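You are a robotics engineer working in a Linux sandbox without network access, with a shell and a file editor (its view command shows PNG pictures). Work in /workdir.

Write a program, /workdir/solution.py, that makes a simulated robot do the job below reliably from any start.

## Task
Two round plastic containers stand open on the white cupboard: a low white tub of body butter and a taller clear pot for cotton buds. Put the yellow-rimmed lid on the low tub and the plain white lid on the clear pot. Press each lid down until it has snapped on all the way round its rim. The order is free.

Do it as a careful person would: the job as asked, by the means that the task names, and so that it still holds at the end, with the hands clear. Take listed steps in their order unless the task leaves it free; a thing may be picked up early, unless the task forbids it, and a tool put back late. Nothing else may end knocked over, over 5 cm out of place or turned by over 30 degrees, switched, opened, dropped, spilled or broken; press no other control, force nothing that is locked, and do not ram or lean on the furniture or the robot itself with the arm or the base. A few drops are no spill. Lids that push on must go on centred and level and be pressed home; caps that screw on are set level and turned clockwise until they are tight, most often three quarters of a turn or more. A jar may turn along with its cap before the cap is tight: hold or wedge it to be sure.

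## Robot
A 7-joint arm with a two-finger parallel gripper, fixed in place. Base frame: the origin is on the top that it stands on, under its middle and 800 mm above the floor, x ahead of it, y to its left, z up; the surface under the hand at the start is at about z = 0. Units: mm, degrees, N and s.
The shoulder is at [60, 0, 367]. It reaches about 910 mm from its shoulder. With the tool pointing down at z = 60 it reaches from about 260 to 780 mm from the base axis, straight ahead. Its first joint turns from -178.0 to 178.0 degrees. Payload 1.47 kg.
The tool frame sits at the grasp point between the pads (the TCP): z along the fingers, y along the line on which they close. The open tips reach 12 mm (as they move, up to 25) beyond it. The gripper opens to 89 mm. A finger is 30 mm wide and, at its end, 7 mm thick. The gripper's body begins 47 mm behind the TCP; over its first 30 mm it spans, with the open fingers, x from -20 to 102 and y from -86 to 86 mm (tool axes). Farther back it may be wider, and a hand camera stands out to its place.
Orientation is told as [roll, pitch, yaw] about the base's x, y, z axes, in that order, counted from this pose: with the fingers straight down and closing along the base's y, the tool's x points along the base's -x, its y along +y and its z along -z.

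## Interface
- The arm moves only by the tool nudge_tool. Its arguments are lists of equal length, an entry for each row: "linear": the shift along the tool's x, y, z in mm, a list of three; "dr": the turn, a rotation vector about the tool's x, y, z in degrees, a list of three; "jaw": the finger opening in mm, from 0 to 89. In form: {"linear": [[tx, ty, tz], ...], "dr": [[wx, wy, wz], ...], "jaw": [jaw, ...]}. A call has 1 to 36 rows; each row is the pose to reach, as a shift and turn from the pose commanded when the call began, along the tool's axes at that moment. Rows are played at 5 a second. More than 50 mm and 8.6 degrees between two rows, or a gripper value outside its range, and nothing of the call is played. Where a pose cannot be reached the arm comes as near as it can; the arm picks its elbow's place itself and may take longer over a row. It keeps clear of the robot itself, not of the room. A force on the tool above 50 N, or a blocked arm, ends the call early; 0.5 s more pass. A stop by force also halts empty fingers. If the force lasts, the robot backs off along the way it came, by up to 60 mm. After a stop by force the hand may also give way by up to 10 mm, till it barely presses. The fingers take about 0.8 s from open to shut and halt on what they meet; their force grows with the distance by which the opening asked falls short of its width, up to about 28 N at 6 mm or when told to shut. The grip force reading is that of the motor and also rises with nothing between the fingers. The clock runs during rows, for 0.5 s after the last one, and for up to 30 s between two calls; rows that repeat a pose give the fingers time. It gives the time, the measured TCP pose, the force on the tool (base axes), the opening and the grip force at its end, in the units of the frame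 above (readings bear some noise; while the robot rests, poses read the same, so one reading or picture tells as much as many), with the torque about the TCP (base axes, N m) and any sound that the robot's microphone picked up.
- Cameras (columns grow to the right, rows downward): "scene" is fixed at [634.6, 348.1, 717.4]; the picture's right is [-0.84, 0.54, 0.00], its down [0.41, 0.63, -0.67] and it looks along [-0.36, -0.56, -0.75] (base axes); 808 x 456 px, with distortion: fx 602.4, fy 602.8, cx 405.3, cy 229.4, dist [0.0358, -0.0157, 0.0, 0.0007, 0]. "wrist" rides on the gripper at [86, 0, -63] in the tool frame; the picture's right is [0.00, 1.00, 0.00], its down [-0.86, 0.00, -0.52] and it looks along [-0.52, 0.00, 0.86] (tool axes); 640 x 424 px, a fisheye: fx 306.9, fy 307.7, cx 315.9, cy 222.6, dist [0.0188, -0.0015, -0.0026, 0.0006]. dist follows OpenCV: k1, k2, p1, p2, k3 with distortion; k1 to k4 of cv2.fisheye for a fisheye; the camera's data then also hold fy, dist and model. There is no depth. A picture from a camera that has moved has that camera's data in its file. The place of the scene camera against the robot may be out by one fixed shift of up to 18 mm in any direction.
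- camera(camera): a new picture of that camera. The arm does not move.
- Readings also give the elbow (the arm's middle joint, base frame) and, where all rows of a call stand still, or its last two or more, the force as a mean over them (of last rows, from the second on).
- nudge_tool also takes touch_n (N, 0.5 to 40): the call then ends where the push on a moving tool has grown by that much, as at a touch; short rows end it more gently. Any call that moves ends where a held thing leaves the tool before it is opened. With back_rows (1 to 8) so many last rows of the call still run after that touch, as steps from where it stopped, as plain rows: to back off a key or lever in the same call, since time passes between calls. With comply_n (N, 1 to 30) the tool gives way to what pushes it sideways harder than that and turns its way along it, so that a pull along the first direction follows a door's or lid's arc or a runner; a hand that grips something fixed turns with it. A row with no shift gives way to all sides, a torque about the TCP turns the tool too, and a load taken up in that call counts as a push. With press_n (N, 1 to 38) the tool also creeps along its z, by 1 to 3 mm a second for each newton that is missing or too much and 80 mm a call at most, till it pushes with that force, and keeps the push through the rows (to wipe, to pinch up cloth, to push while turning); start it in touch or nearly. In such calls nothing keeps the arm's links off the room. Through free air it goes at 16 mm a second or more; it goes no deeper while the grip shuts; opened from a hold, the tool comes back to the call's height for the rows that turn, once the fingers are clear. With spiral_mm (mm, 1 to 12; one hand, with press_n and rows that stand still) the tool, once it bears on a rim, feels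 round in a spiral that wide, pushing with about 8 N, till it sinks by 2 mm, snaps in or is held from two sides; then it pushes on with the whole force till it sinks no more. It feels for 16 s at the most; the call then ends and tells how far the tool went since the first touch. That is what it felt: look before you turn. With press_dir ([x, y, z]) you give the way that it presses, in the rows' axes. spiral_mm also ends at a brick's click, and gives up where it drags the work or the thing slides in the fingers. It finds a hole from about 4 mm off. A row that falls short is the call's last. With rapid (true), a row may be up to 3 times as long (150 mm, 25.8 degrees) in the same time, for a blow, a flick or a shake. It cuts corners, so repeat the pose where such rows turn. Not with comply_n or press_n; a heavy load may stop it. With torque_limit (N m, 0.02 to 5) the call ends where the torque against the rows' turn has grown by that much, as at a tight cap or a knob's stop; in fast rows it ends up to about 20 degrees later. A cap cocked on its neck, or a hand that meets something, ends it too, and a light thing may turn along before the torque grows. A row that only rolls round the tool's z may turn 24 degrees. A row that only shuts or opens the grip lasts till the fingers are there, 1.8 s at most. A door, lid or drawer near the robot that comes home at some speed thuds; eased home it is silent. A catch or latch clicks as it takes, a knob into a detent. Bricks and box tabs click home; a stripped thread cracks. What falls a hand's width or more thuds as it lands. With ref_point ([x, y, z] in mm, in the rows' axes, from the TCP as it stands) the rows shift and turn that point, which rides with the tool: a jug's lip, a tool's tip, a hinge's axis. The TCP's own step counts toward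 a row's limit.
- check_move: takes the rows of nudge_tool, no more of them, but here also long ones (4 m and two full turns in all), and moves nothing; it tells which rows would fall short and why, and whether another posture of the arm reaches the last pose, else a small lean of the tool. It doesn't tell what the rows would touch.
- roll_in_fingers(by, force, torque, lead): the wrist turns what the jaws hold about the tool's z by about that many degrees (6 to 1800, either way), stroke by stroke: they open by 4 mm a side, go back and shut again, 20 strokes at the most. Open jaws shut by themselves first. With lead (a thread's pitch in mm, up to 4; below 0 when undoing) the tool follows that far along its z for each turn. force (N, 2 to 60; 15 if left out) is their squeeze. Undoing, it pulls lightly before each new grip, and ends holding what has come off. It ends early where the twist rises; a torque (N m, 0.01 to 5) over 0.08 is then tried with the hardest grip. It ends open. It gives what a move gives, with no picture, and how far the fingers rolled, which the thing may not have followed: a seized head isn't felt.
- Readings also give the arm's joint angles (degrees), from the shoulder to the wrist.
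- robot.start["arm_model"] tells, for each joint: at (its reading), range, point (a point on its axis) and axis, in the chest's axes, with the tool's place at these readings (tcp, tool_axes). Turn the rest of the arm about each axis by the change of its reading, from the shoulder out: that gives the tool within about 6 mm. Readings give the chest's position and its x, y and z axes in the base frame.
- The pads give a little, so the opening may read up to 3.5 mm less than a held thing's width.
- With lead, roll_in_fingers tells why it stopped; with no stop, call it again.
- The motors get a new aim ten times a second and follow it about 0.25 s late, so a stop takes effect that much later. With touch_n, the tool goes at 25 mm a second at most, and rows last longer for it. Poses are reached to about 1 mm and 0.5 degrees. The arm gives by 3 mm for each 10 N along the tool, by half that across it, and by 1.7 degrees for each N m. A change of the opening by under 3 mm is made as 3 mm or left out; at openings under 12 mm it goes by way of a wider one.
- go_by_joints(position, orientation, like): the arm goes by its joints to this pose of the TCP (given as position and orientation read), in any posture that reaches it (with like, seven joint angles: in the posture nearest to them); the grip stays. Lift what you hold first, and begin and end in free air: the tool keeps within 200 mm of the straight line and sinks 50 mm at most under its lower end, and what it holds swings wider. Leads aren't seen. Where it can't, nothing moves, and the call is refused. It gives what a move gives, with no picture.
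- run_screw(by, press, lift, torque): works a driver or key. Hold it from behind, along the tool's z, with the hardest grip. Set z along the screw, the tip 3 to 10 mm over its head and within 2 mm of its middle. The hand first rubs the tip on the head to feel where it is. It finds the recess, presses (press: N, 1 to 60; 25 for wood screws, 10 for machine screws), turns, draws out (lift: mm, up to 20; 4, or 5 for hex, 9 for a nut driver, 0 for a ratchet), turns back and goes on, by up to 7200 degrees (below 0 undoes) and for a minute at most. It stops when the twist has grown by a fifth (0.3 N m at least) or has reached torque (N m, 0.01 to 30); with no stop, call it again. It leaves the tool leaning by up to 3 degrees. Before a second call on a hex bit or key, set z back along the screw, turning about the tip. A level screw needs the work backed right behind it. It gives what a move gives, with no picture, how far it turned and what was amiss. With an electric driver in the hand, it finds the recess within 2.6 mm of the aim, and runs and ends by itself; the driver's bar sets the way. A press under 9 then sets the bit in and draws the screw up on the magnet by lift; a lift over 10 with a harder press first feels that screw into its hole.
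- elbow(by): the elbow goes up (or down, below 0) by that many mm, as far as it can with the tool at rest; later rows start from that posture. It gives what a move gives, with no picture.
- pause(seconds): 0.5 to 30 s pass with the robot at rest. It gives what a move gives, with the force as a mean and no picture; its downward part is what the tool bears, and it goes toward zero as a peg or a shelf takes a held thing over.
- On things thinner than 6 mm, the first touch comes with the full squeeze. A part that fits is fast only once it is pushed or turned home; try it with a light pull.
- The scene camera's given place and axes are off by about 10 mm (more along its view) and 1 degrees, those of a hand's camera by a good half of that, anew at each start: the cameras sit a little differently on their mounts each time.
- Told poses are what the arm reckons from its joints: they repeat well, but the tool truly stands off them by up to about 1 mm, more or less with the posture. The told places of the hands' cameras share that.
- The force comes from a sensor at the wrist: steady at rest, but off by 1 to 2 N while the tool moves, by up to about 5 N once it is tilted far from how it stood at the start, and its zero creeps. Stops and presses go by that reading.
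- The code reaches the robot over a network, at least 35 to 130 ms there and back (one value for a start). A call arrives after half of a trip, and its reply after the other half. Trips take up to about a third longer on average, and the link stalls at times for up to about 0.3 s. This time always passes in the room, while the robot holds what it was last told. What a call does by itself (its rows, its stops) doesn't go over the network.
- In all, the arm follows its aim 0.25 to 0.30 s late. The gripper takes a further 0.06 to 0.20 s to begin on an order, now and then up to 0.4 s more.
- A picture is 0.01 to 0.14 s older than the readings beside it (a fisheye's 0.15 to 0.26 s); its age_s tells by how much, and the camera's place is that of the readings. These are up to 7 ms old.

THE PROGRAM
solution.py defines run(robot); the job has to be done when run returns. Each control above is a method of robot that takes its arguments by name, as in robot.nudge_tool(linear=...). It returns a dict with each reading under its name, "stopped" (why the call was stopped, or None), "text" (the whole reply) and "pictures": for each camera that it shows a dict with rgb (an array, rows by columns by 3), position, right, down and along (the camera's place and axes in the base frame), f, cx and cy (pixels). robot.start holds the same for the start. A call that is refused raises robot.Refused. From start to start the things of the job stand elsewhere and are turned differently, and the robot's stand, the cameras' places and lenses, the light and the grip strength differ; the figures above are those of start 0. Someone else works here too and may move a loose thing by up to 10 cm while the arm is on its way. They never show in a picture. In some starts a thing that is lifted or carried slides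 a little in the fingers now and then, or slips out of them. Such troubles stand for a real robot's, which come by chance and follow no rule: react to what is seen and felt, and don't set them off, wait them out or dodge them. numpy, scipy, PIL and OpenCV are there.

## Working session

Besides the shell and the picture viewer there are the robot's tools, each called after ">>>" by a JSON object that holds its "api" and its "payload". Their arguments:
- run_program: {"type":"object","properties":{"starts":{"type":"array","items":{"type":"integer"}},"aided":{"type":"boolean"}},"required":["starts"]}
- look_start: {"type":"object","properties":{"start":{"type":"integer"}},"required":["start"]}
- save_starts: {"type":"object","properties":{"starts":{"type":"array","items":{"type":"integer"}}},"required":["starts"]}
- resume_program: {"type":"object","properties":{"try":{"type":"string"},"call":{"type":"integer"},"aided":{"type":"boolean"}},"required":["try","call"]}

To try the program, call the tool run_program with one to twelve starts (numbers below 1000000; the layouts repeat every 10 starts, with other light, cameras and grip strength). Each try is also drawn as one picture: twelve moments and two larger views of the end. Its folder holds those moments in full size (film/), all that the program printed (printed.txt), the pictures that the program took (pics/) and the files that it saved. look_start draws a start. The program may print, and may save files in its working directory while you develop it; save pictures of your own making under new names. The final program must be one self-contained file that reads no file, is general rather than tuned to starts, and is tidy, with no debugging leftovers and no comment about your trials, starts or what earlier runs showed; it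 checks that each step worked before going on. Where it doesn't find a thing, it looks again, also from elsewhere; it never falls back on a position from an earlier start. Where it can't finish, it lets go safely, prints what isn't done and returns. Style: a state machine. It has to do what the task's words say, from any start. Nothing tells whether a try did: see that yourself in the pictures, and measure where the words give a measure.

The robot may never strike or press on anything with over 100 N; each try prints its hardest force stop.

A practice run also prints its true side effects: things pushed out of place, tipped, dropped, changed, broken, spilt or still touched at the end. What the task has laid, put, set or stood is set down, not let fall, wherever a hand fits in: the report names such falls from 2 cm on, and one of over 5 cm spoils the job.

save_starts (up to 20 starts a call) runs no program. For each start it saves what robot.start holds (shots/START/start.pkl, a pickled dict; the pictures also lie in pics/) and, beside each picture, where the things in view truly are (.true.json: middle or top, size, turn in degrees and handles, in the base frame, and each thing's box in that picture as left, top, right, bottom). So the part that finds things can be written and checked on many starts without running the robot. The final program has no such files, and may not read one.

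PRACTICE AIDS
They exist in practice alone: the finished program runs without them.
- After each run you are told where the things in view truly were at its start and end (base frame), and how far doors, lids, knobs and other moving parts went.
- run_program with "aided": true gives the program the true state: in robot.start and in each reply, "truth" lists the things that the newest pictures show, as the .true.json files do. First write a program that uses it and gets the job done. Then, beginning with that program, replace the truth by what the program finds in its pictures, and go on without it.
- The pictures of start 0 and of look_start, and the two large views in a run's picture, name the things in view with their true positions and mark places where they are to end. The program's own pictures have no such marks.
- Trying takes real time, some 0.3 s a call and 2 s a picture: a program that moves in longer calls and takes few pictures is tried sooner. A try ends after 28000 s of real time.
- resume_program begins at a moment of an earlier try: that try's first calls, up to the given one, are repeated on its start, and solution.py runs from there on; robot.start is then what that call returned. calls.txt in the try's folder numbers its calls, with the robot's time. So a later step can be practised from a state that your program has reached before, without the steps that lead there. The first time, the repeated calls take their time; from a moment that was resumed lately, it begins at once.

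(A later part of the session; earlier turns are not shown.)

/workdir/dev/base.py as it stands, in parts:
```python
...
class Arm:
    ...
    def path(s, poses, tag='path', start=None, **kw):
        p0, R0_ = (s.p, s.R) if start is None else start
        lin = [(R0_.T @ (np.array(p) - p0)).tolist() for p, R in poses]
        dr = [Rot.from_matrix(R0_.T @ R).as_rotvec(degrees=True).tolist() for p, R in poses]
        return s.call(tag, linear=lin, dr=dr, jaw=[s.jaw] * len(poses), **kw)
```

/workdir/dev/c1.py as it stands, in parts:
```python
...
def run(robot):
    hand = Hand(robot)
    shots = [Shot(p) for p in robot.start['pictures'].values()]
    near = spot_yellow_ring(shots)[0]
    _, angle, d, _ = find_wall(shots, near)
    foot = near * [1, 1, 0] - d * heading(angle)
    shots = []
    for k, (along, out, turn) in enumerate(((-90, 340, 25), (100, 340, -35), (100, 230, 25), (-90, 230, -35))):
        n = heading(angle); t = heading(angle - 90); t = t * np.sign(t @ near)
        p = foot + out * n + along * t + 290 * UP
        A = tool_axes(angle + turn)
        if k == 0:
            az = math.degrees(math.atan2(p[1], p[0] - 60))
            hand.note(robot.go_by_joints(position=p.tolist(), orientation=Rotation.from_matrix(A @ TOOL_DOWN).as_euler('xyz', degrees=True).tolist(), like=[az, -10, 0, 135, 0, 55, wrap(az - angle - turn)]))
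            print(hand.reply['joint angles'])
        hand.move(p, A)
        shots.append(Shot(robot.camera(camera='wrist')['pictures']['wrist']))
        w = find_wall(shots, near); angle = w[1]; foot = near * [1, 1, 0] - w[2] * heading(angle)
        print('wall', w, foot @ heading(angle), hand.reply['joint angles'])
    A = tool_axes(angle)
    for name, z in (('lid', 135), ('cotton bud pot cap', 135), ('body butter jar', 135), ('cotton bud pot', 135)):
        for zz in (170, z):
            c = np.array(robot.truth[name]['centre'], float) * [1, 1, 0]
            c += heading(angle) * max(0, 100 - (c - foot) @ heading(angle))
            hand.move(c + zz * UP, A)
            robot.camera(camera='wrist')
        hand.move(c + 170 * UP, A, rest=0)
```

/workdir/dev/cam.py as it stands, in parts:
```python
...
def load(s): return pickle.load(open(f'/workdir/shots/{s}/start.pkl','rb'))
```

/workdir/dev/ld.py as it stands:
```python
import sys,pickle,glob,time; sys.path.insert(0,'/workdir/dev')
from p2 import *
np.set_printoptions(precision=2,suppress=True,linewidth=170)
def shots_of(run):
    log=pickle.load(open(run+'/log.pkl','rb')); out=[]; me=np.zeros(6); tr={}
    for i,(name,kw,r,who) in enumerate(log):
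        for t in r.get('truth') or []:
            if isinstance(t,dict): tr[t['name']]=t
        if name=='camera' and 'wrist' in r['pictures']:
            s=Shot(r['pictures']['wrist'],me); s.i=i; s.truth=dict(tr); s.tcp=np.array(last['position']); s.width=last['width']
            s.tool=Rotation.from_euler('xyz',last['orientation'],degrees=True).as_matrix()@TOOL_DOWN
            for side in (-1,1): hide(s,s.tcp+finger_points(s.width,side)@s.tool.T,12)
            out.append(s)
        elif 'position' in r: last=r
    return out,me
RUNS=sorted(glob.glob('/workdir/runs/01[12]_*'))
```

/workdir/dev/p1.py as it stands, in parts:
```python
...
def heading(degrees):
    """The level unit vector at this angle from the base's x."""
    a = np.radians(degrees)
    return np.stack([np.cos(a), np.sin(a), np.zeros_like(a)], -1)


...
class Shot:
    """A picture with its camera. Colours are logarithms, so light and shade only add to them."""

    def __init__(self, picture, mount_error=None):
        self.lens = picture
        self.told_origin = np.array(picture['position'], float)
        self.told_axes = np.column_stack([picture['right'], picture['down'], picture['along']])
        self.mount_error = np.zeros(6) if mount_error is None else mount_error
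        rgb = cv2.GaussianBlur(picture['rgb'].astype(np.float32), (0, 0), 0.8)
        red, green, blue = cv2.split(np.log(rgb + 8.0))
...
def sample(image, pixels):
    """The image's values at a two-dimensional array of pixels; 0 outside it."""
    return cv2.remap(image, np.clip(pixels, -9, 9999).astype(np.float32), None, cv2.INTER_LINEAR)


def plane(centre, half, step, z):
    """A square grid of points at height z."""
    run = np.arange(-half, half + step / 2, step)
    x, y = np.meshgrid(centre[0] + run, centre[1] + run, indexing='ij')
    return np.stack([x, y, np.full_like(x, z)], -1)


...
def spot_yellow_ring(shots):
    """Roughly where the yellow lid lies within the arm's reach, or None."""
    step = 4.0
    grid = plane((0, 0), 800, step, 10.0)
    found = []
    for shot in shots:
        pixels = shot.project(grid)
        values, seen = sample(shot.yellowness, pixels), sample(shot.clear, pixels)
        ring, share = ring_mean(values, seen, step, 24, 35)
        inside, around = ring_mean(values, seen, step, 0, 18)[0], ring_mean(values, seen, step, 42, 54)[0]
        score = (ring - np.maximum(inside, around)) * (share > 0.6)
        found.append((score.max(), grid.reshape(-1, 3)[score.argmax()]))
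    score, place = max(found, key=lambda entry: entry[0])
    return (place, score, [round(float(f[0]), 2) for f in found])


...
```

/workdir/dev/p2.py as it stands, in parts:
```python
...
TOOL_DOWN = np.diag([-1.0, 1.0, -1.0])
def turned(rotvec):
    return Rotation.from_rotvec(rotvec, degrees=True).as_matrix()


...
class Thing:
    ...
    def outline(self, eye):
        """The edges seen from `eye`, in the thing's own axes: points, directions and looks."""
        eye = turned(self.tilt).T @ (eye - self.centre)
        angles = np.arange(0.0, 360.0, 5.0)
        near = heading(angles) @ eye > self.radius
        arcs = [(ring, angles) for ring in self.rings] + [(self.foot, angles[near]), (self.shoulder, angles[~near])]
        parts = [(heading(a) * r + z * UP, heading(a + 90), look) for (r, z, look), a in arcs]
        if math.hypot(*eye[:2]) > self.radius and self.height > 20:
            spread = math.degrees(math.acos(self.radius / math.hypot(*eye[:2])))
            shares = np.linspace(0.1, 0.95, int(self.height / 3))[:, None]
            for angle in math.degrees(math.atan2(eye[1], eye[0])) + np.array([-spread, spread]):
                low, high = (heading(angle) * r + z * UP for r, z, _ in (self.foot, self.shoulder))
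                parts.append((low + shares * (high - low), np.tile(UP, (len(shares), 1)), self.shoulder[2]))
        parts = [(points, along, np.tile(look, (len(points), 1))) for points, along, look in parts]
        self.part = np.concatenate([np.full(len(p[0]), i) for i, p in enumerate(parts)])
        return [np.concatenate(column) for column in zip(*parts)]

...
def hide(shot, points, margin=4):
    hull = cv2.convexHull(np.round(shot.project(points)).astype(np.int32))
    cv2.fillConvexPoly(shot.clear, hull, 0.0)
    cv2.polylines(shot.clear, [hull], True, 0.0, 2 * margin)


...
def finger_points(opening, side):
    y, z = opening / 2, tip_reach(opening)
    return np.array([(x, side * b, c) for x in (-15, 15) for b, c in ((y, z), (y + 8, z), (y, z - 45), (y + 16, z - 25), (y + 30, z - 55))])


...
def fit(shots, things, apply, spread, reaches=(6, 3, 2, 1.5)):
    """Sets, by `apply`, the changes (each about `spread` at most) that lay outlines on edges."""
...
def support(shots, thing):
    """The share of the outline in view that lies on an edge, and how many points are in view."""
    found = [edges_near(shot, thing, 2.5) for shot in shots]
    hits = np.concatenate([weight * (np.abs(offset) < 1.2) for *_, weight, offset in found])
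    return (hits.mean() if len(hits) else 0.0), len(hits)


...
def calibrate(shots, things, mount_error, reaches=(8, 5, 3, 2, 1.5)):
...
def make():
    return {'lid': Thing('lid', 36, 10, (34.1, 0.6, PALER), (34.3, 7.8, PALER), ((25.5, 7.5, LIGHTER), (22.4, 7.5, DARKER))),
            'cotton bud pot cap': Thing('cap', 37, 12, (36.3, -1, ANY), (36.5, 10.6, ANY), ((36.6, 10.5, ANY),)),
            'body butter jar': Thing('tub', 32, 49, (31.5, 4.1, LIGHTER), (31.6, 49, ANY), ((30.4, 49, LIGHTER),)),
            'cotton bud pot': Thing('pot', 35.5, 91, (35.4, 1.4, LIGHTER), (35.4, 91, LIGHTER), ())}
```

View /workdir/dev/v.png

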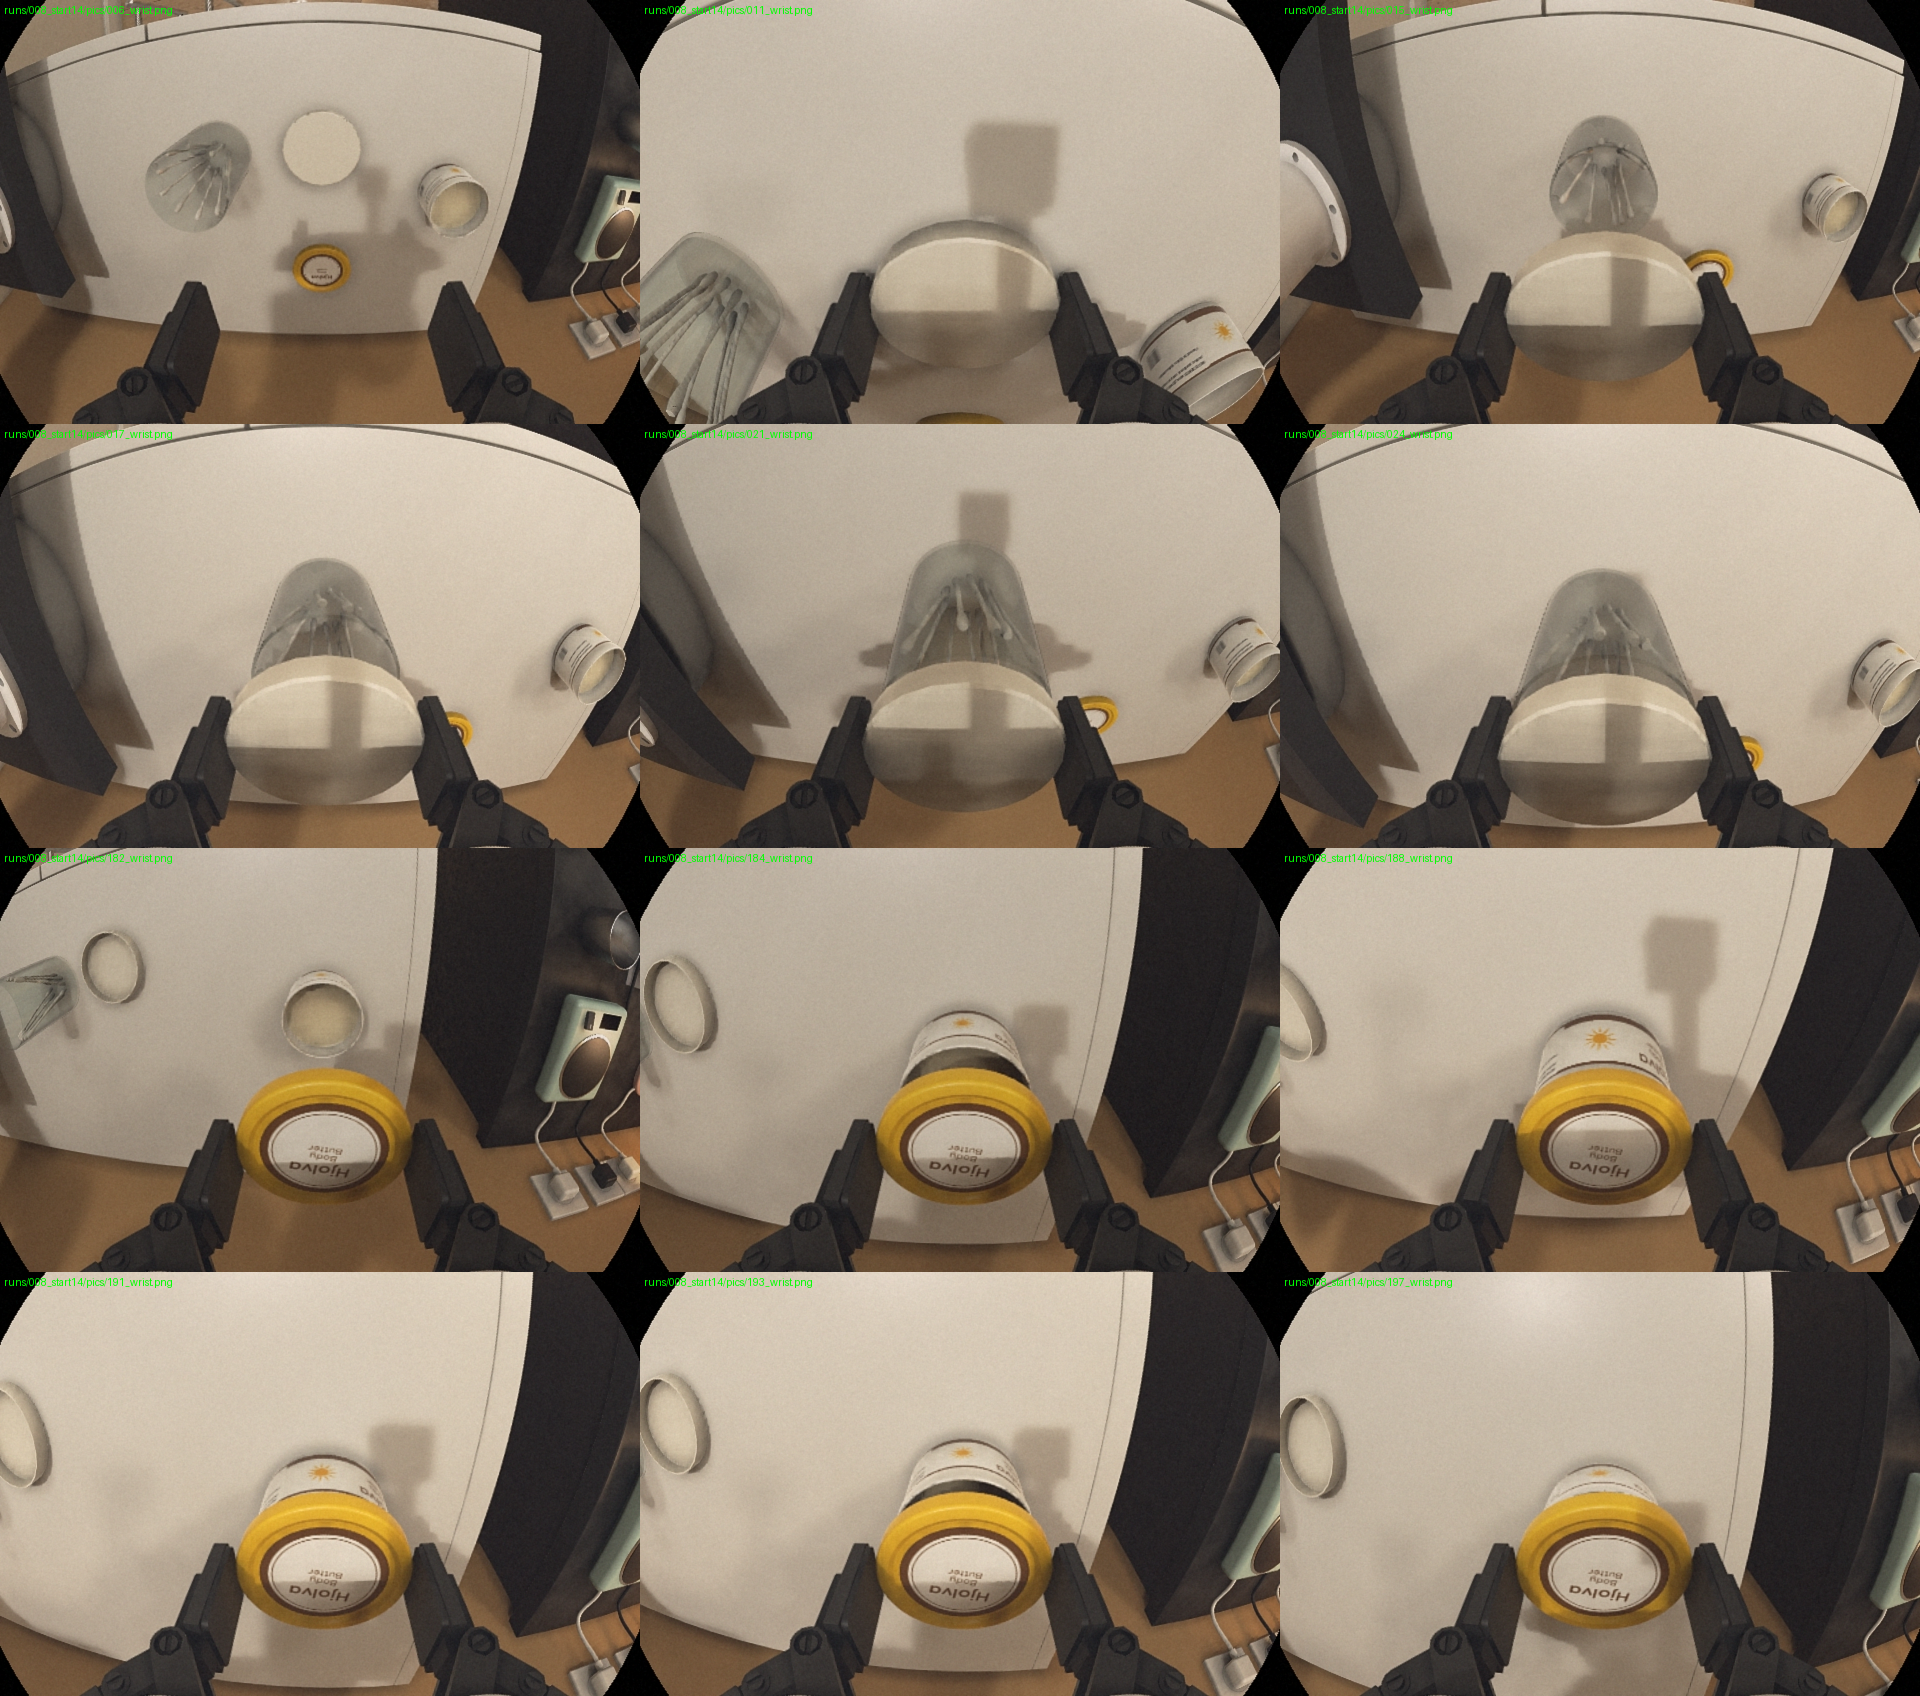

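```bash
cd /workdir; cat > dev/held.py <<'E'
import sys; sys.path.insert(0,'/workdir/dev')
from ld import *
def load_old(run):
    log=pickle.load(open(run+'/log.pkl','rb')); me=np.zeros(6); out=[]
    for i,e in enumerate(log):
        if e['cam']!='wrist': continue
        s=Shot(e['pic'],me); s.i=i; s.truth={t['name']:t for t in e['truth'] or [] if isinstance(t,dict)}; s.tcp=np.array(e['position']); s.width=e['width']
        s.tool=Rotation.from_euler('xyz',e['orientation'],degrees=True).as_matrix()@TOOL_DOWN
        out.append(s)
    return out,me
def fit_held(s,lid,B,pitch,reaches=(10,6,3,2,1.5)):
    def apply(c):
        lid.centre=s.tcp+s.tool@(B+c[:3]); lid.tilt=Rotation.from_matrix(s.tool@turned([c[4],pitch+c[3],0])@TOOL_DOWN).as_rotvec(degrees=True)
    c=fit([s],[lid],apply,np.array([6,1.5,6,8,1.0]),reaches)
    return B+c[:3],pitch+c[3],c[4],support([s],lid)
if __name__=='__main__':
  for run in sys.argv[1:]:
    shots,me=load_old(run); T=make()
    # calibrate with truth on open-jaw shots
    op=[s for s in shots if s.width>85][:4]
    ths=[]
    for n,t in T.items():
        if n in op[0].truth: t.centre=np.array(op[0].truth[n]['centre'],float)*[1,1,0]; ths.append(t)
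    for s in op[:1]:
        for side in (-1,1): hide(s,s.tcp+finger_points(s.width,side)@s.tool.T,12)
    calibrate(op[:1],ths,me,(12,8,5,3,2,1.5)); print(run,'mount',me)
    for s in shots:
        if not 65<s.width<78: continue
        n=min(('lid','cotton bud pot cap'),key=lambda n: np.linalg.norm(np.array(s.truth[n]['centre'])-s.tcp) if n in s.truth else 999)
        tr=s.truth[n]; lid=T[n]
        Bt=s.tool.T@(np.array(tr['centre'])-s.tcp)+[0,0,lid.height/2]
        for side in (-1,1): hide(s,s.tcp+finger_points(s.width+4,side)@s.tool.T,1)
        res=[fit_held(s,lid,np.array([0,0,z]),0.0) for z in (20.,12.)]
        B,p,r,sup=max(res,key=lambda r:r[3][0])
        tl=np.degrees(np.arccos((s.tool@turned([r,p,0])@TOOL_DOWN)[2,2]))
        if s.i%3==0 or s.i<8: print(s.i,n[-3:],'B',B,'err',B-Bt,'pitch %.1f roll %.1f tilt %.1f true'%(p,r,tl),tr['tilt'],'sup %.2f %d'%sup,[round(r[3][0],2) for r in res])
E
python3 dev/held.py runs/008_start14 runs/006_start0 2>&1 | cut -c1-170
```

```text
runs/008_start14 mount [-1.57  1.43 -7.38 -0.14 -0.44 -0.1 ]
1 cap B [-0.96  1.03 18.28] err [-0.26  1.21 -1.92] pitch -0.3 roll -0.4 tilt 0.4 true 0 sup 0.80 112 [np.float64(0.8), np.float64(0.56)]
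2 cap B [-1.12  1.14 11.54] err [-0.83  1.11 -0.96] pitch -0.2 roll -0.3 tilt 0.3 true 0 sup 0.87 108 [np.float64(0.4), np.float64(0.87)]
3 cap B [-0.92  1.34 10.84] err [-0.72  0.54 -2.16] pitch -0.1 roll -0.4 tilt 0.4 true 0 sup 0.83 108 [np.float64(0.4), np.float64(0.83)]
4 cap B [-0.75  0.95  7.5 ] err [-0.58  0.44 -2.01] pitch -0.3 roll -0.4 tilt 12.4 true 12 sup 0.89 107 [np.float64(0.46), np.float64(0.89)]
5 cap B [-1.04  0.65 12.22] err [-1.15  0.93  9.52] pitch -0.4 roll 0.4 tilt 0.3 true 0 sup 0.48 108 [np.float64(0.37), np.float64(0.48)]
6 cap B [-0.66  0.62 13.04] err [-0.56  0.2  10.04] pitch 1.4 roll 0.5 tilt 1.5 true 0 sup 0.37 108 [np.float64(0.26), np.float64(0.37)]
7 cap B [ 0.91 -0.22 11.75] err [1.62 0.28 8.66] pitch 2.3 roll 1.9 tilt 14.4 true 12 sup 0.42 105 [np.float64(0.38), np.float64(0.42)]
9 cap B [ 0.01  0.47 11.96] err [0.3  0.37 8.76] pitch 1.3 roll 0.9 tilt 1.8 true 0 sup 0.42 108 [np.float64(0.33), np.float64(0.42)]
12 cap B [ 0.01 -1.23 12.36] err [-0.17 -1.02  9.96] pitch 1.6 roll 3.5 tilt 3.9 true 0 sup 0.41 106 [np.float64(0.35), np.float64(0.41)]
15 cap B [ 0.31  0.58 11.31] err [0.51 0.57 8.11] pitch 0.9 roll 0.2 tilt 0.9 true 0 sup 0.42 107 [np.float64(0.4), np.float64(0.42)]
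18 cap B [-0.26  0.78 11.7 ] err [-0.36  0.88  8.9 ] pitch 0.3 roll 0.2 tilt 0.4 true 0 sup 0.42 108 [np.float64(0.27), np.float64(0.42)]
21 cap B [-3.25  0.27 24.13] err [-3.09 -0.05 27.54] pitch -7.4 roll -2.4 tilt 6.4 true 1 sup 0.33 120 [np.float64(0.33), np.float64(0.32)]
24 cap B [ 3.11  1.22 17.29] err [ 3.29  1.29 20.99] pitch 3.7 roll -1.4 tilt 3.9 true 0 sup 0.27 108 [np.float64(0.27), np.float64(0.21)]
27 cap B [-0.57  2.07 21.42] err [-0.47  1.64 24.92] pitch -4.4 roll 1.3 tilt 4.5 true 0 sup 0.27 115 [np.float64(0.27), np.float64(0.25)]
30 cap B [ 4.88  1.62 15.78] err [ 5.36  1.82 19.38] pitch 5.9 roll 0.1 tilt 6.0 true 0 sup 0.26 107 [np.float64(0.26), np.float64(0.25)]
33 cap B [ 3.71 -0.11 10.33] err [ 4.72 -0.25 14.06] pitch 2.7 roll 0.2 tilt 4.4 true 2 sup 0.28 105 [np.float64(0.25), np.float64(0.28)]
36 cap B [ 1.24  1.51 18.24] err [ 1.6   0.95 22.15] pitch 1.8 roll -0.0 tilt 2.0 true 0 sup 0.28 109 [np.float64(0.28), np.float64(0.27)]
39 cap B [-3.32  0.23 16.02] err [-3.42  0.36 20.12] pitch -7.5 roll -0.6 tilt 7.5 true 0 sup 0.34 109 [np.float64(0.29), np.float64(0.34)]
45 lid B [-0.76  1.11 19.35] err [-0.99  1.41 -0.75] pitch 0.2 roll -0.3 tilt 0.3 true 0 sup 0.81 208 [np.float64(0.81), np.float64(0.45)]
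48 lid B [-0.58  0.85 20.68] err [-1.02  1.23 -0.58] pitch 0.0 roll -0.4 tilt 11.8 true 12 sup 0.85 206 [np.float64(0.85), np.float64(0.27)]
51 lid B [-0.23  1.05 20.84] err [-0.83  0.78 -0.74] pitch 0.1 roll -0.4 tilt 12.0 true 12 sup 0.84 205 [np.float64(0.84), np.float64(0.32)]
54 lid B [-0.6   1.11 20.81] err [-1.25  0.72 -0.4 ] pitch -0.1 roll -0.5 tilt 12.0 true 12 sup 0.84 205 [np.float64(0.84), np.float64(0.33)]
57 lid B [-0.58  1.   20.59] err [-0.52  0.81 -1.67] pitch 0.1 roll -0.4 tilt 12.0 true 12 sup 0.83 205 [np.float64(0.83), np.float64(0.33)]
60 lid B [-0.71  0.82 20.92] err [-0.75  1.31 -0.94] pitch 0.0 roll -0.4 tilt 12.1 true 12 sup 0.85 206 [np.float64(0.85), np.float64(0.24)]
63 lid B [-0.31  1.12 20.68] err [-0.59  1.18 -0.83] pitch 0.0 roll -0.4 tilt 12.0 true 12 sup 0.84 205 [np.float64(0.84), np.float64(0.26)]
66 lid B [-0.66  0.74 20.95] err [-0.6   1.14 -0.72] pitch 0.0 roll -0.4 tilt 11.9 true 12 sup 0.85 206 [np.float64(0.85), np.float64(0.33)]
69 lid B [-0.32  1.35 20.67] err [-0.59  0.61 -1.46] pitch 0.0 roll -0.4 tilt 11.9 true 12 sup 0.83 206 [np.float64(0.83), np.float64(0.25)]
72 lid B [-0.65  1.04 21.03] err [-0.72  1.24 -1.13] pitch 0.0 roll -0.4 tilt 12.0 true 12 sup 0.85 206 [np.float64(0.85), np.float64(0.27)]
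75 lid B [-0.11  1.07 20.72] err [-1.08  0.99 -0.75] pitch -0.0 roll -0.4 tilt 12.1 true 12 sup 0.84 205 [np.float64(0.84), np.float64(0.31)]
78 lid B [-0.58  1.11 20.98] err [-1.32  0.85 -1.23] pitch 0.0 roll -0.4 tilt 11.8 true 12 sup 0.85 205 [np.float64(0.85), np.float64(0.26)]
81 lid B [-0.57  0.86 20.7 ] err [-0.58  0.62 -1.36] pitch 0.0 roll -0.4 tilt 11.9 true 12 sup 0.84 206 [np.float64(0.84), np.float64(0.3)]
runs/006_start0 mount [-0.01 -1.87 -0.36  0.51  0.26  0.2 ]
1 cap B [-1.77 -0.49 18.59] err [-1.84  0.08 -1.02] pitch -0.7 roll -0.2 tilt 0.6 true 0 sup 0.78 112 [np.float64(0.78), np.float64(0.78)]
2 cap B [-1.46 -0.65 18.74] err [-1.26 -0.67 -1.46] pitch -0.7 roll -0.4 tilt 0.7 true 0 sup 0.85 112 [np.float64(0.85), np.float64(0.58)]
3 cap B [ 2.86  1.22 12.4 ] err [ 3.37  1.71 -7.46] pitch 2.1 roll -5.2 tilt 8.6 true 9 sup 0.67 105 [np.float64(0.65), np.float64(0.67)]
4 cap B [-1.77 -0.76 18.71] err [-1.54  0.19 -1.28] pitch -0.7 roll -0.4 tilt 0.8 true 0 sup 0.86 112 [np.float64(0.86), np.float64(0.46)]
5 cap B [-1.51 -0.59 18.33] err [-1.88 -0.71 -1.97] pitch -0.6 roll -0.4 tilt 0.9 true 0 sup 0.86 112 [np.float64(0.86), np.float64(0.61)]
6 cap B [-2.04 -0.44 18.58] err [-1.78 -0.06 -1.74] pitch -0.6 roll -0.3 tilt 9.6 true 9 sup 0.80 111 [np.float64(0.8), np.float64(0.59)]
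7 cap B [-1.88 -0.61 18.61] err [-1.28  0.09 -1.39] pitch -0.6 roll -0.4 tilt 0.7 true 0 sup 0.84 112 [np.float64(0.84), np.float64(0.45)]
9 cap B [-1.4  -0.63 18.36] err [-1.16  0.25 -2.05] pitch -0.4 roll -0.4 tilt 9.4 true 9 sup 0.82 112 [np.float64(0.82), np.float64(0.61)]
12 cap B [-2.26 -0.29 19.01] err [-2.4  -0.27 -1.15] pitch -1.0 roll -0.4 tilt 10.1 true 9 sup 0.76 112 [np.float64(0.76), np.float64(0.52)]
15 cap B [-1.69 -0.6  18.49] err [-1.36  0.09 -1.75] pitch -0.9 roll -0.3 tilt 10.1 true 9 sup 0.79 112 [np.float64(0.79), np.float64(0.52)]
18 cap B [-1.71 -0.36 18.52] err [-1.46  0.05 -1.88] pitch -0.8 roll -0.4 tilt 9.4 true 9 sup 0.78 112 [np.float64(0.78), np.float64(0.5)]
21 cap B [-1.5  -0.54 18.58] err [-1.84  0.43 -1.85] pitch -0.7 roll -0.5 tilt 9.6 true 9 sup 0.81 112 [np.float64(0.81), np.float64(0.53)]
24 cap B [-1.66 -0.59 18.58] err [-1.99  0.34 -1.77] pitch -0.8 roll -0.3 tilt 10.1 true 9 sup 0.84 112 [np.float64(0.84), np.float64(0.58)]
27 cap B [-1.82 -0.65 18.51] err [-1.8  -0.5  -1.78] pitch -0.7 roll -0.4 tilt 9.9 true 9 sup 0.82 112 [np.float64(0.82), np.float64(0.46)]
30 cap B [-1.86 -0.5  18.44] err [-1.03  0.47 -1.04] pitch -0.7 roll -0.5 tilt 9.7 true 9 sup 0.82 111 [np.float64(0.82), np.float64(0.52)]
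33 cap B [-1.46 -0.49 18.38] err [-0.77  0.33 -2.12] pitch -0.3 roll -0.4 tilt 9.6 true 9 sup 0.91 111 [np.float64(0.91), np.float64(0.59)]
39 lid B [-3.36 -0.64 19.62] err [-2.69 -0.5  -0.97] pitch -0.2 roll -0.2 tilt 9.2 true 9 sup 0.86 207 [np.float64(0.86), np.float64(0.61)]
42 lid B [-3.29 -0.77 19.72] err [-2.61 -1.19  0.02] pitch -0.3 roll -0.2 tilt 9.4 true 9 sup 0.86 207 [np.float64(0.86), np.float64(0.61)]
45 lid B [-3.55 -0.74 19.79] err [-3.1  -1.14  0.05] pitch -0.3 roll -0.3 tilt 9.1 true 9 sup 0.86 207 [np.float64(0.86), np.float64(0.61)]
48 lid B [-3.08 -0.46 20.07] err [-2.37 -0.76 -0.43] pitch -0.1 roll -0.3 tilt 9.0 true 9 sup 0.86 206 [np.float64(0.86), np.float64(0.48)]
51 lid B [-3.88 -0.57 20.06] err [-3.25 -0.87 -0.63] pitch -0.2 roll -0.4 tilt 9.3 true 9 sup 0.86 207 [np.float64(0.86), np.float64(0.62)]
54 lid B [-3.84 -0.76 19.97] err [-3.53 -0.43  0.14] pitch -0.4 roll -0.3 tilt 9.3 true 9 sup 0.86 207 [np.float64(0.86), np.float64(0.61)]
57 lid B [-3.54 -0.75 19.94] err [-3.2  -1.01 -0.61] pitch -0.2 roll -0.3 tilt 9.3 true 9 sup 0.85 207 [np.float64(0.85), np.float64(0.62)]
60 lid B [-3.91 -0.75 19.94] err [-3.2  -0.99 -0.07] pitch -0.2 roll -0.4 tilt 9.4 true 9 sup 0.85 207 [np.float64(0.85), np.float64(0.62)]
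63 lid B [-3.67 -0.62 19.57] err [-3.1  -0.84 -0.4 ] pitch -0.2 roll -0.4 tilt 9.2 true 9 sup 0.85 206 [np.float64(0.85), np.float64(0.61)]
66 lid B [-3.76 -0.75 20.3 ] err [-3.01 -0.66  0.2 ] pitch -0.1 roll -0.4 tilt 9.1 true 9 sup 0.86 208 [np.float64(0.86), np.float64(0.58)]
69 lid B [-3.81 -0.6  20.02] err [-3.14 -1.   -0.57] pitch -0.1 roll -0.4 tilt 9.1 true 9 sup 0.85 207 [np.float64(0.85), np.float64(0.61)]
```

```bash
cd /workdir; cat > dev/main.py <<'E'
"""Puts the yellow-rimmed lid on the low tub and the white lid on the clear pot, and snaps both on.

The hand camera finds the four things by laying their round outlines on the edges in its pictures.
Each lid is gripped across its rim, hooked over one side of its container's rim and swung level,
which centres it. It is then let go and pressed with the shut fingers, in the middle and round the
rim, until it is heard to snap. Units are mm, degrees and N; places are in the base frame.
"""
import copy
import itertools
import math
from dataclasses import dataclass, field

import cv2
import numpy as np
from scipy.optimize import least_squares
from scipy.signal import fftconvolve
from scipy.spatial.transform import Rotation

UP = np.array([0.0, 0.0, 1.0])
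FLAT = np.array([1.0, 1.0, 0.0])
TOOL_DOWN = np.diag([-1.0, 1.0, -1.0])
SHOULDER = np.array([60.0, 0.0, 367.0])

OPEN, HOLD, SHUT = 89.0, 60.0, 0.0      # finger openings
FINGER_HALF_WIDTH = 15.0
WRIST_BACK, WRIST_RADIUS = 250.0, 80.0  # the arm's bulkiest part near the tool
TRAVEL_Z = 170.0                        # carries a lid over the pot, and the wrist under the towel rail
SURVEY_Z = 290.0
HOOK_TILT = 12.0
GUARD_N = 5.0                           # an unforeseen touch of this force ends a descent

# Places to look from: along the wall, out from the wall, and the hand's turn.
SURVEY_VIEWS = ((-90, 340, 25), (100, 340, -35), (100, 230, 25), (-90, 230, -35))
FURTHER_VIEWS = ((0, 280, 0), (190, 260, -20), (170, 380, 10))

# How often a step may be begun for one lid.
PATIENCE = {'survey': 10, 'pick': 8, 'aim': 14, 'inspect': 6, 'press': 3, 'recover': 6}


# ---------------------------------------------------------------- geometry

def heading(degrees):
    """The level unit vector at this angle from the base's x."""
    a = np.radians(degrees)
    return np.stack([np.cos(a), np.sin(a), np.zeros_like(a)], -1)


def wrap(degrees):
    return (degrees + 180.0) % 360.0 - 180.0


def azimuth(point):
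    """The angle at which the shoulder sees a point."""
    return math.degrees(math.atan2(*(point - SHOULDER)[1::-1]))


def turned(rotvec):
    return Rotation.from_rotvec(rotvec, degrees=True).as_matrix()


def turn_between(axes, other):
    return Rotation.from_matrix(axes.T @ other).as_rotvec(degrees=True)


def tool_axes(facing, lean=0.0):
    """The tool pointing down, its camera on the side `facing` and its wrist leant to that side."""
    return turned((facing - 180.0) * UP) @ TOOL_DOWN @ turned([0.0, -lean, 0.0])


def glide(start, end, step):
    """Evenly spaced poses (position, axes) that lead from one pose to another."""
    shift, turn = end[0] - start[0], turn_between(start[1], end[1])
    count = max(1, math.ceil(np.linalg.norm(shift) / step), math.ceil(np.linalg.norm(turn) / 7.0))
    return [(start[0] + shift * s, start[1] @ turned(turn * s)) for s in np.linspace(0, 1, count + 1)[1:]]


def tip_reach(opening):
    """How far the fingertips stand beyond the TCP."""
    return np.interp(opening, [30, 60, 74, 82, 89], [24.8, 21.3, 17.6, 15.3, 12.2])


def finger_corners(opening, side):
    y, z = opening / 2, tip_reach(opening)
    profile = ((y, z), (y + 8, z), (y + 16, z - 25), (y + 30, z - 55), (y, z - 45))
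    return np.array([(x, side * b, c) for x in (-FINGER_HALF_WIDTH, FINGER_HALF_WIDTH) for b, c in profile])


def hand_skin():
    """Points on the open fingers and on the underside of the gripper and camera, in the tool's axes."""
    lines = [((15, 52, 18), (15, 62, -13)), ((15, 62, -13), (20, 86, -47)), ((20, 86, -47), (38, 52, -47)),
             ((38, 52, -47), (38, 0, -47))]
    lines += [((-a[0], *a[1:]), (-b[0], *b[1:])) for a, b in lines]
    lines += [((38, 20, -47), (102, 20, -47)), ((102, 20, -47), (102, 0, -47)), ((-60, 17, -75), (-60, 0, -75))]
    half = np.concatenate([np.linspace(a, b, 5) for a, b in lines])
    return np.concatenate([half, half * [1, -1, 1]])


HAND_SKIN = hand_skin()


@dataclass
class Wall:
    angle: float  # of the normal that points into the room
    foot: np.ndarray

    def distance(self, points):
        return (points - self.foot) @ heading(self.angle)

    def room(self, position, axes):
        """The gap between the wall and the hand or wrist."""
        wrist = self.distance(position - WRIST_BACK * axes[:, 2]) - WRIST_RADIUS
        return min(wrist, self.distance(position + HAND_SKIN @ axes.T).min())

    def lean_needed(self, point):
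        """The lean that keeps the wrist off the wall while the tool is over this point."""
        return float(np.clip(math.degrees((WRIST_RADIUS + 10.0 - self.distance(point)) / WRIST_BACK), 0.0, 10.0))


# ---------------------------------------------------------------- the things

ANY, LIGHTER, DARKER, PALER = (0, 0), (1, 0), (-1, 0), (0, -1)  # how light and warmth change outwards


@dataclass(eq=False)
class Thing:
    """A round thing. Its foot, shoulder and rings are circles: (radius, height, look of the edge)."""
    name: str
    radius: float
    height: float
    foot: tuple
    shoulder: tuple
    rings: tuple
    proof: float               # the share of its outline that must lie on edges for it to count as seen
    centre: np.ndarray = None  # of its underside
    axes: np.ndarray = field(default_factory=lambda: np.eye(3))

    @property
    def tilt(self):
        return math.degrees(math.acos(min(1.0, self.axes[2, 2])))

    def placed(self, points):
        return self.centre + points @ self.axes.T

    def outline(self, eye):
        """The edges seen from `eye`, in the thing's own axes: points, directions and looks."""
        eye = self.axes.T @ (eye - self.centre)
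        angles = np.arange(0.0, 360.0, 5.0)
        near = heading(angles) @ eye > self.radius
        arcs = [(ring, angles) for ring in self.rings] + [(self.foot, angles[near]), (self.shoulder, angles[~near])]
        parts = [(heading(a) * r + z * UP, heading(a + 90), look) for (r, z, look), a in arcs]
        if math.hypot(*eye[:2]) > self.radius and self.height > 20:
            spread = math.degrees(math.acos(self.radius / math.hypot(*eye[:2])))
            shares = np.linspace(0.1, 0.95, int(self.height / 3))[:, None]
            for angle in math.degrees(math.atan2(eye[1], eye[0])) + np.array([-spread, spread]):
                low, high = (heading(angle) * r + z * UP for r, z, _ in (self.foot, self.shoulder))
                parts.append((low + shares * (high - low), np.tile(UP, (len(shares), 1)), self.shoulder[2]))
        parts = [(points, along, np.tile(look, (len(points), 1))) for points, along, look in parts]
        return [np.concatenate(column) for column in zip(*parts)]

    def hull(self):
        ring = heading(np.arange(0.0, 360.0, 15.0)) * self.radius
        return self.placed(np.concatenate([ring, ring + self.height * UP]))

    def gap(self, points):
        """The least distance from the thing to any of these points."""
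        offset = points - self.centre
        return np.maximum(np.hypot(*offset.T[:2]) - self.radius, offset[:, 2] - self.height).min()


@dataclass(eq=False)
class Pair:
    lid: Thing
    box: Thing
    bore: float        # the inner radius of the lid's skirt
    depth: float       # how far the skirt reaches down over the rim when the lid lies on loosely
    hook_depth: float
    forces: tuple      # to press with, one after the other
    snapped: bool = False
    done: bool = False

    @property
    def seat_z(self):
        return self.box.height - self.depth


def make_pairs():
    yellow = Thing('the yellow-rimmed lid', 36.0, 10.0, (34.1, 0.6, PALER), (34.3, 7.8, PALER),
                   ((25.5, 7.5, LIGHTER), (22.4, 7.5, DARKER)), proof=0.65)
    white = Thing('the white lid', 37.0, 12.0, (36.3, -1.0, ANY), (36.5, 10.6, ANY), ((36.6, 10.5, ANY),), proof=0.65)
    tub = Thing('the low tub', 32.0, 49.0, (31.5, 4.1, LIGHTER), (31.6, 49.0, ANY), ((30.4, 49.0, LIGHTER),), proof=0.43)
    pot = Thing('the clear pot', 35.5, 91.0, (35.4, 1.4, LIGHTER), (35.4, 91.0, LIGHTER), (), proof=0.43)
    return [Pair(yellow, tub, bore=33.0, depth=4.2, hook_depth=3.0, forces=(18.0, 27.0, 36.0)),
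            Pair(white, pot, bore=36.3, depth=8.0, hook_depth=4.5, forces=(22.0, 29.0, 36.0))]


# ---------------------------------------------------------------- seeing

class Shot:
    """A picture with its camera. Colours are logarithms, so light and shade only add to them."""

    def __init__(self, picture, mount_error=None):
        self.lens = picture
        self.told_origin = np.array(picture['position'], float)
        self.told_axes = np.column_stack([picture['right'], picture['down'], picture['along']])
        self.mount_error = np.zeros(6) if mount_error is None else mount_error  # shift and turn
        rgb = cv2.GaussianBlur(picture['rgb'].astype(np.float32), (0, 0), 0.8)
        red, green, blue = cv2.split(np.log(rgb + 8.0))
        self.light = (red + green + blue) / 3
        self.warmth = red - blue
        self.yellowness = green - blue
        self.clear = cv2.erode((rgb.max(2) > 14).astype(np.float32), np.ones((5, 5), np.uint8))

    @property
    def origin(self):
        return self.told_origin + self.told_axes @ self.mount_error[:3]

    def project(self, points):
        x, y, z = np.moveaxis((points - self.origin) @ self.told_axes @ turned(self.mount_error[3:]), -1, 0)
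        k = list(self.lens.get('dist', [])) + [0.0] * 5
        if self.lens.get('model') == 'fisheye':
            r = np.maximum(np.hypot(x, y), 1e-9)
            a = np.arctan2(r, z)
            gain = a * (1 + k[0] * a**2 + k[1] * a**4 + k[2] * a**6 + k[3] * a**8) / r
            u, v = x * gain, y * gain
        else:
            x, y = x / np.maximum(z, 1.0), y / np.maximum(z, 1.0)
            r2 = np.minimum(x * x + y * y, 1.5)
            gain = 1 + k[0] * r2 + k[1] * r2**2 + k[4] * r2**3
            u = x * gain + 2 * k[2] * x * y + k[3] * (r2 + 2 * x * x)
            v = y * gain + 2 * k[3] * x * y + k[2] * (r2 + 2 * y * y)
        f = self.lens['f']
        return np.stack([self.lens['cx'] + f * u, self.lens['cy'] + self.lens.get('fy', f) * v], -1)

    def without(self, points, margin=3):
        """The same shot with the part that these points span left out."""
        shot = copy.copy(self)
        hull = cv2.convexHull(np.round(self.project(points)).astype(np.int32))
        shot.clear = cv2.polylines(cv2.fillConvexPoly(self.clear.copy(), hull, 0.0), [hull], True, 0.0, 2 * margin)
        return shot


def sample(image, pixels):
    """The image's values at a two-dimensional array of pixels; 0 outside it."""
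    return cv2.remap(image, np.clip(pixels, -9, 9999).astype(np.float32), None, cv2.INTER_LINEAR)


def plane(centre, half, step, z):
    """A square grid of points at height z."""
    run = np.arange(-half, half + step / 2, step)
    x, y = np.meshgrid(centre[0] + run, centre[1] + run, indexing='ij')
    return np.stack([x, y, np.full_like(x, z)], -1)


def spot_yellow_ring(shots):
    """Roughly where the yellow lid lies within the arm's reach, or None."""
    step = 4.0
    grid = plane((0, 0), 800, step, 10.0)
    radius = np.linalg.norm(plane((0, 0), 56, step, 0.0), axis=2)
    bands = [((radius >= inner) & (radius <= outer)).astype(np.float32) for inner, outer in ((24, 35), (0, 18), (42, 54))]
    scores = []
    for shot in shots:
        pixels = shot.project(grid)
        seen = sample(shot.clear, pixels)
        totals, shares = ([cv2.filter2D(image, -1, band / band.sum(), borderType=cv2.BORDER_CONSTANT) for band in bands]
                          for image in (sample(shot.yellowness, pixels) * seen, seen))
        ring, inside, around = np.array(totals) / np.maximum(shares, 0.05)
        scores.append((ring - np.maximum(inside, around)) * (shares[0] > 0.6))
    score = np.max(scores, axis=0)
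    return grid.reshape(-1, 3)[score.argmax()] * FLAT if score.max() > 0.2 else None


def find_wall(shots, near):
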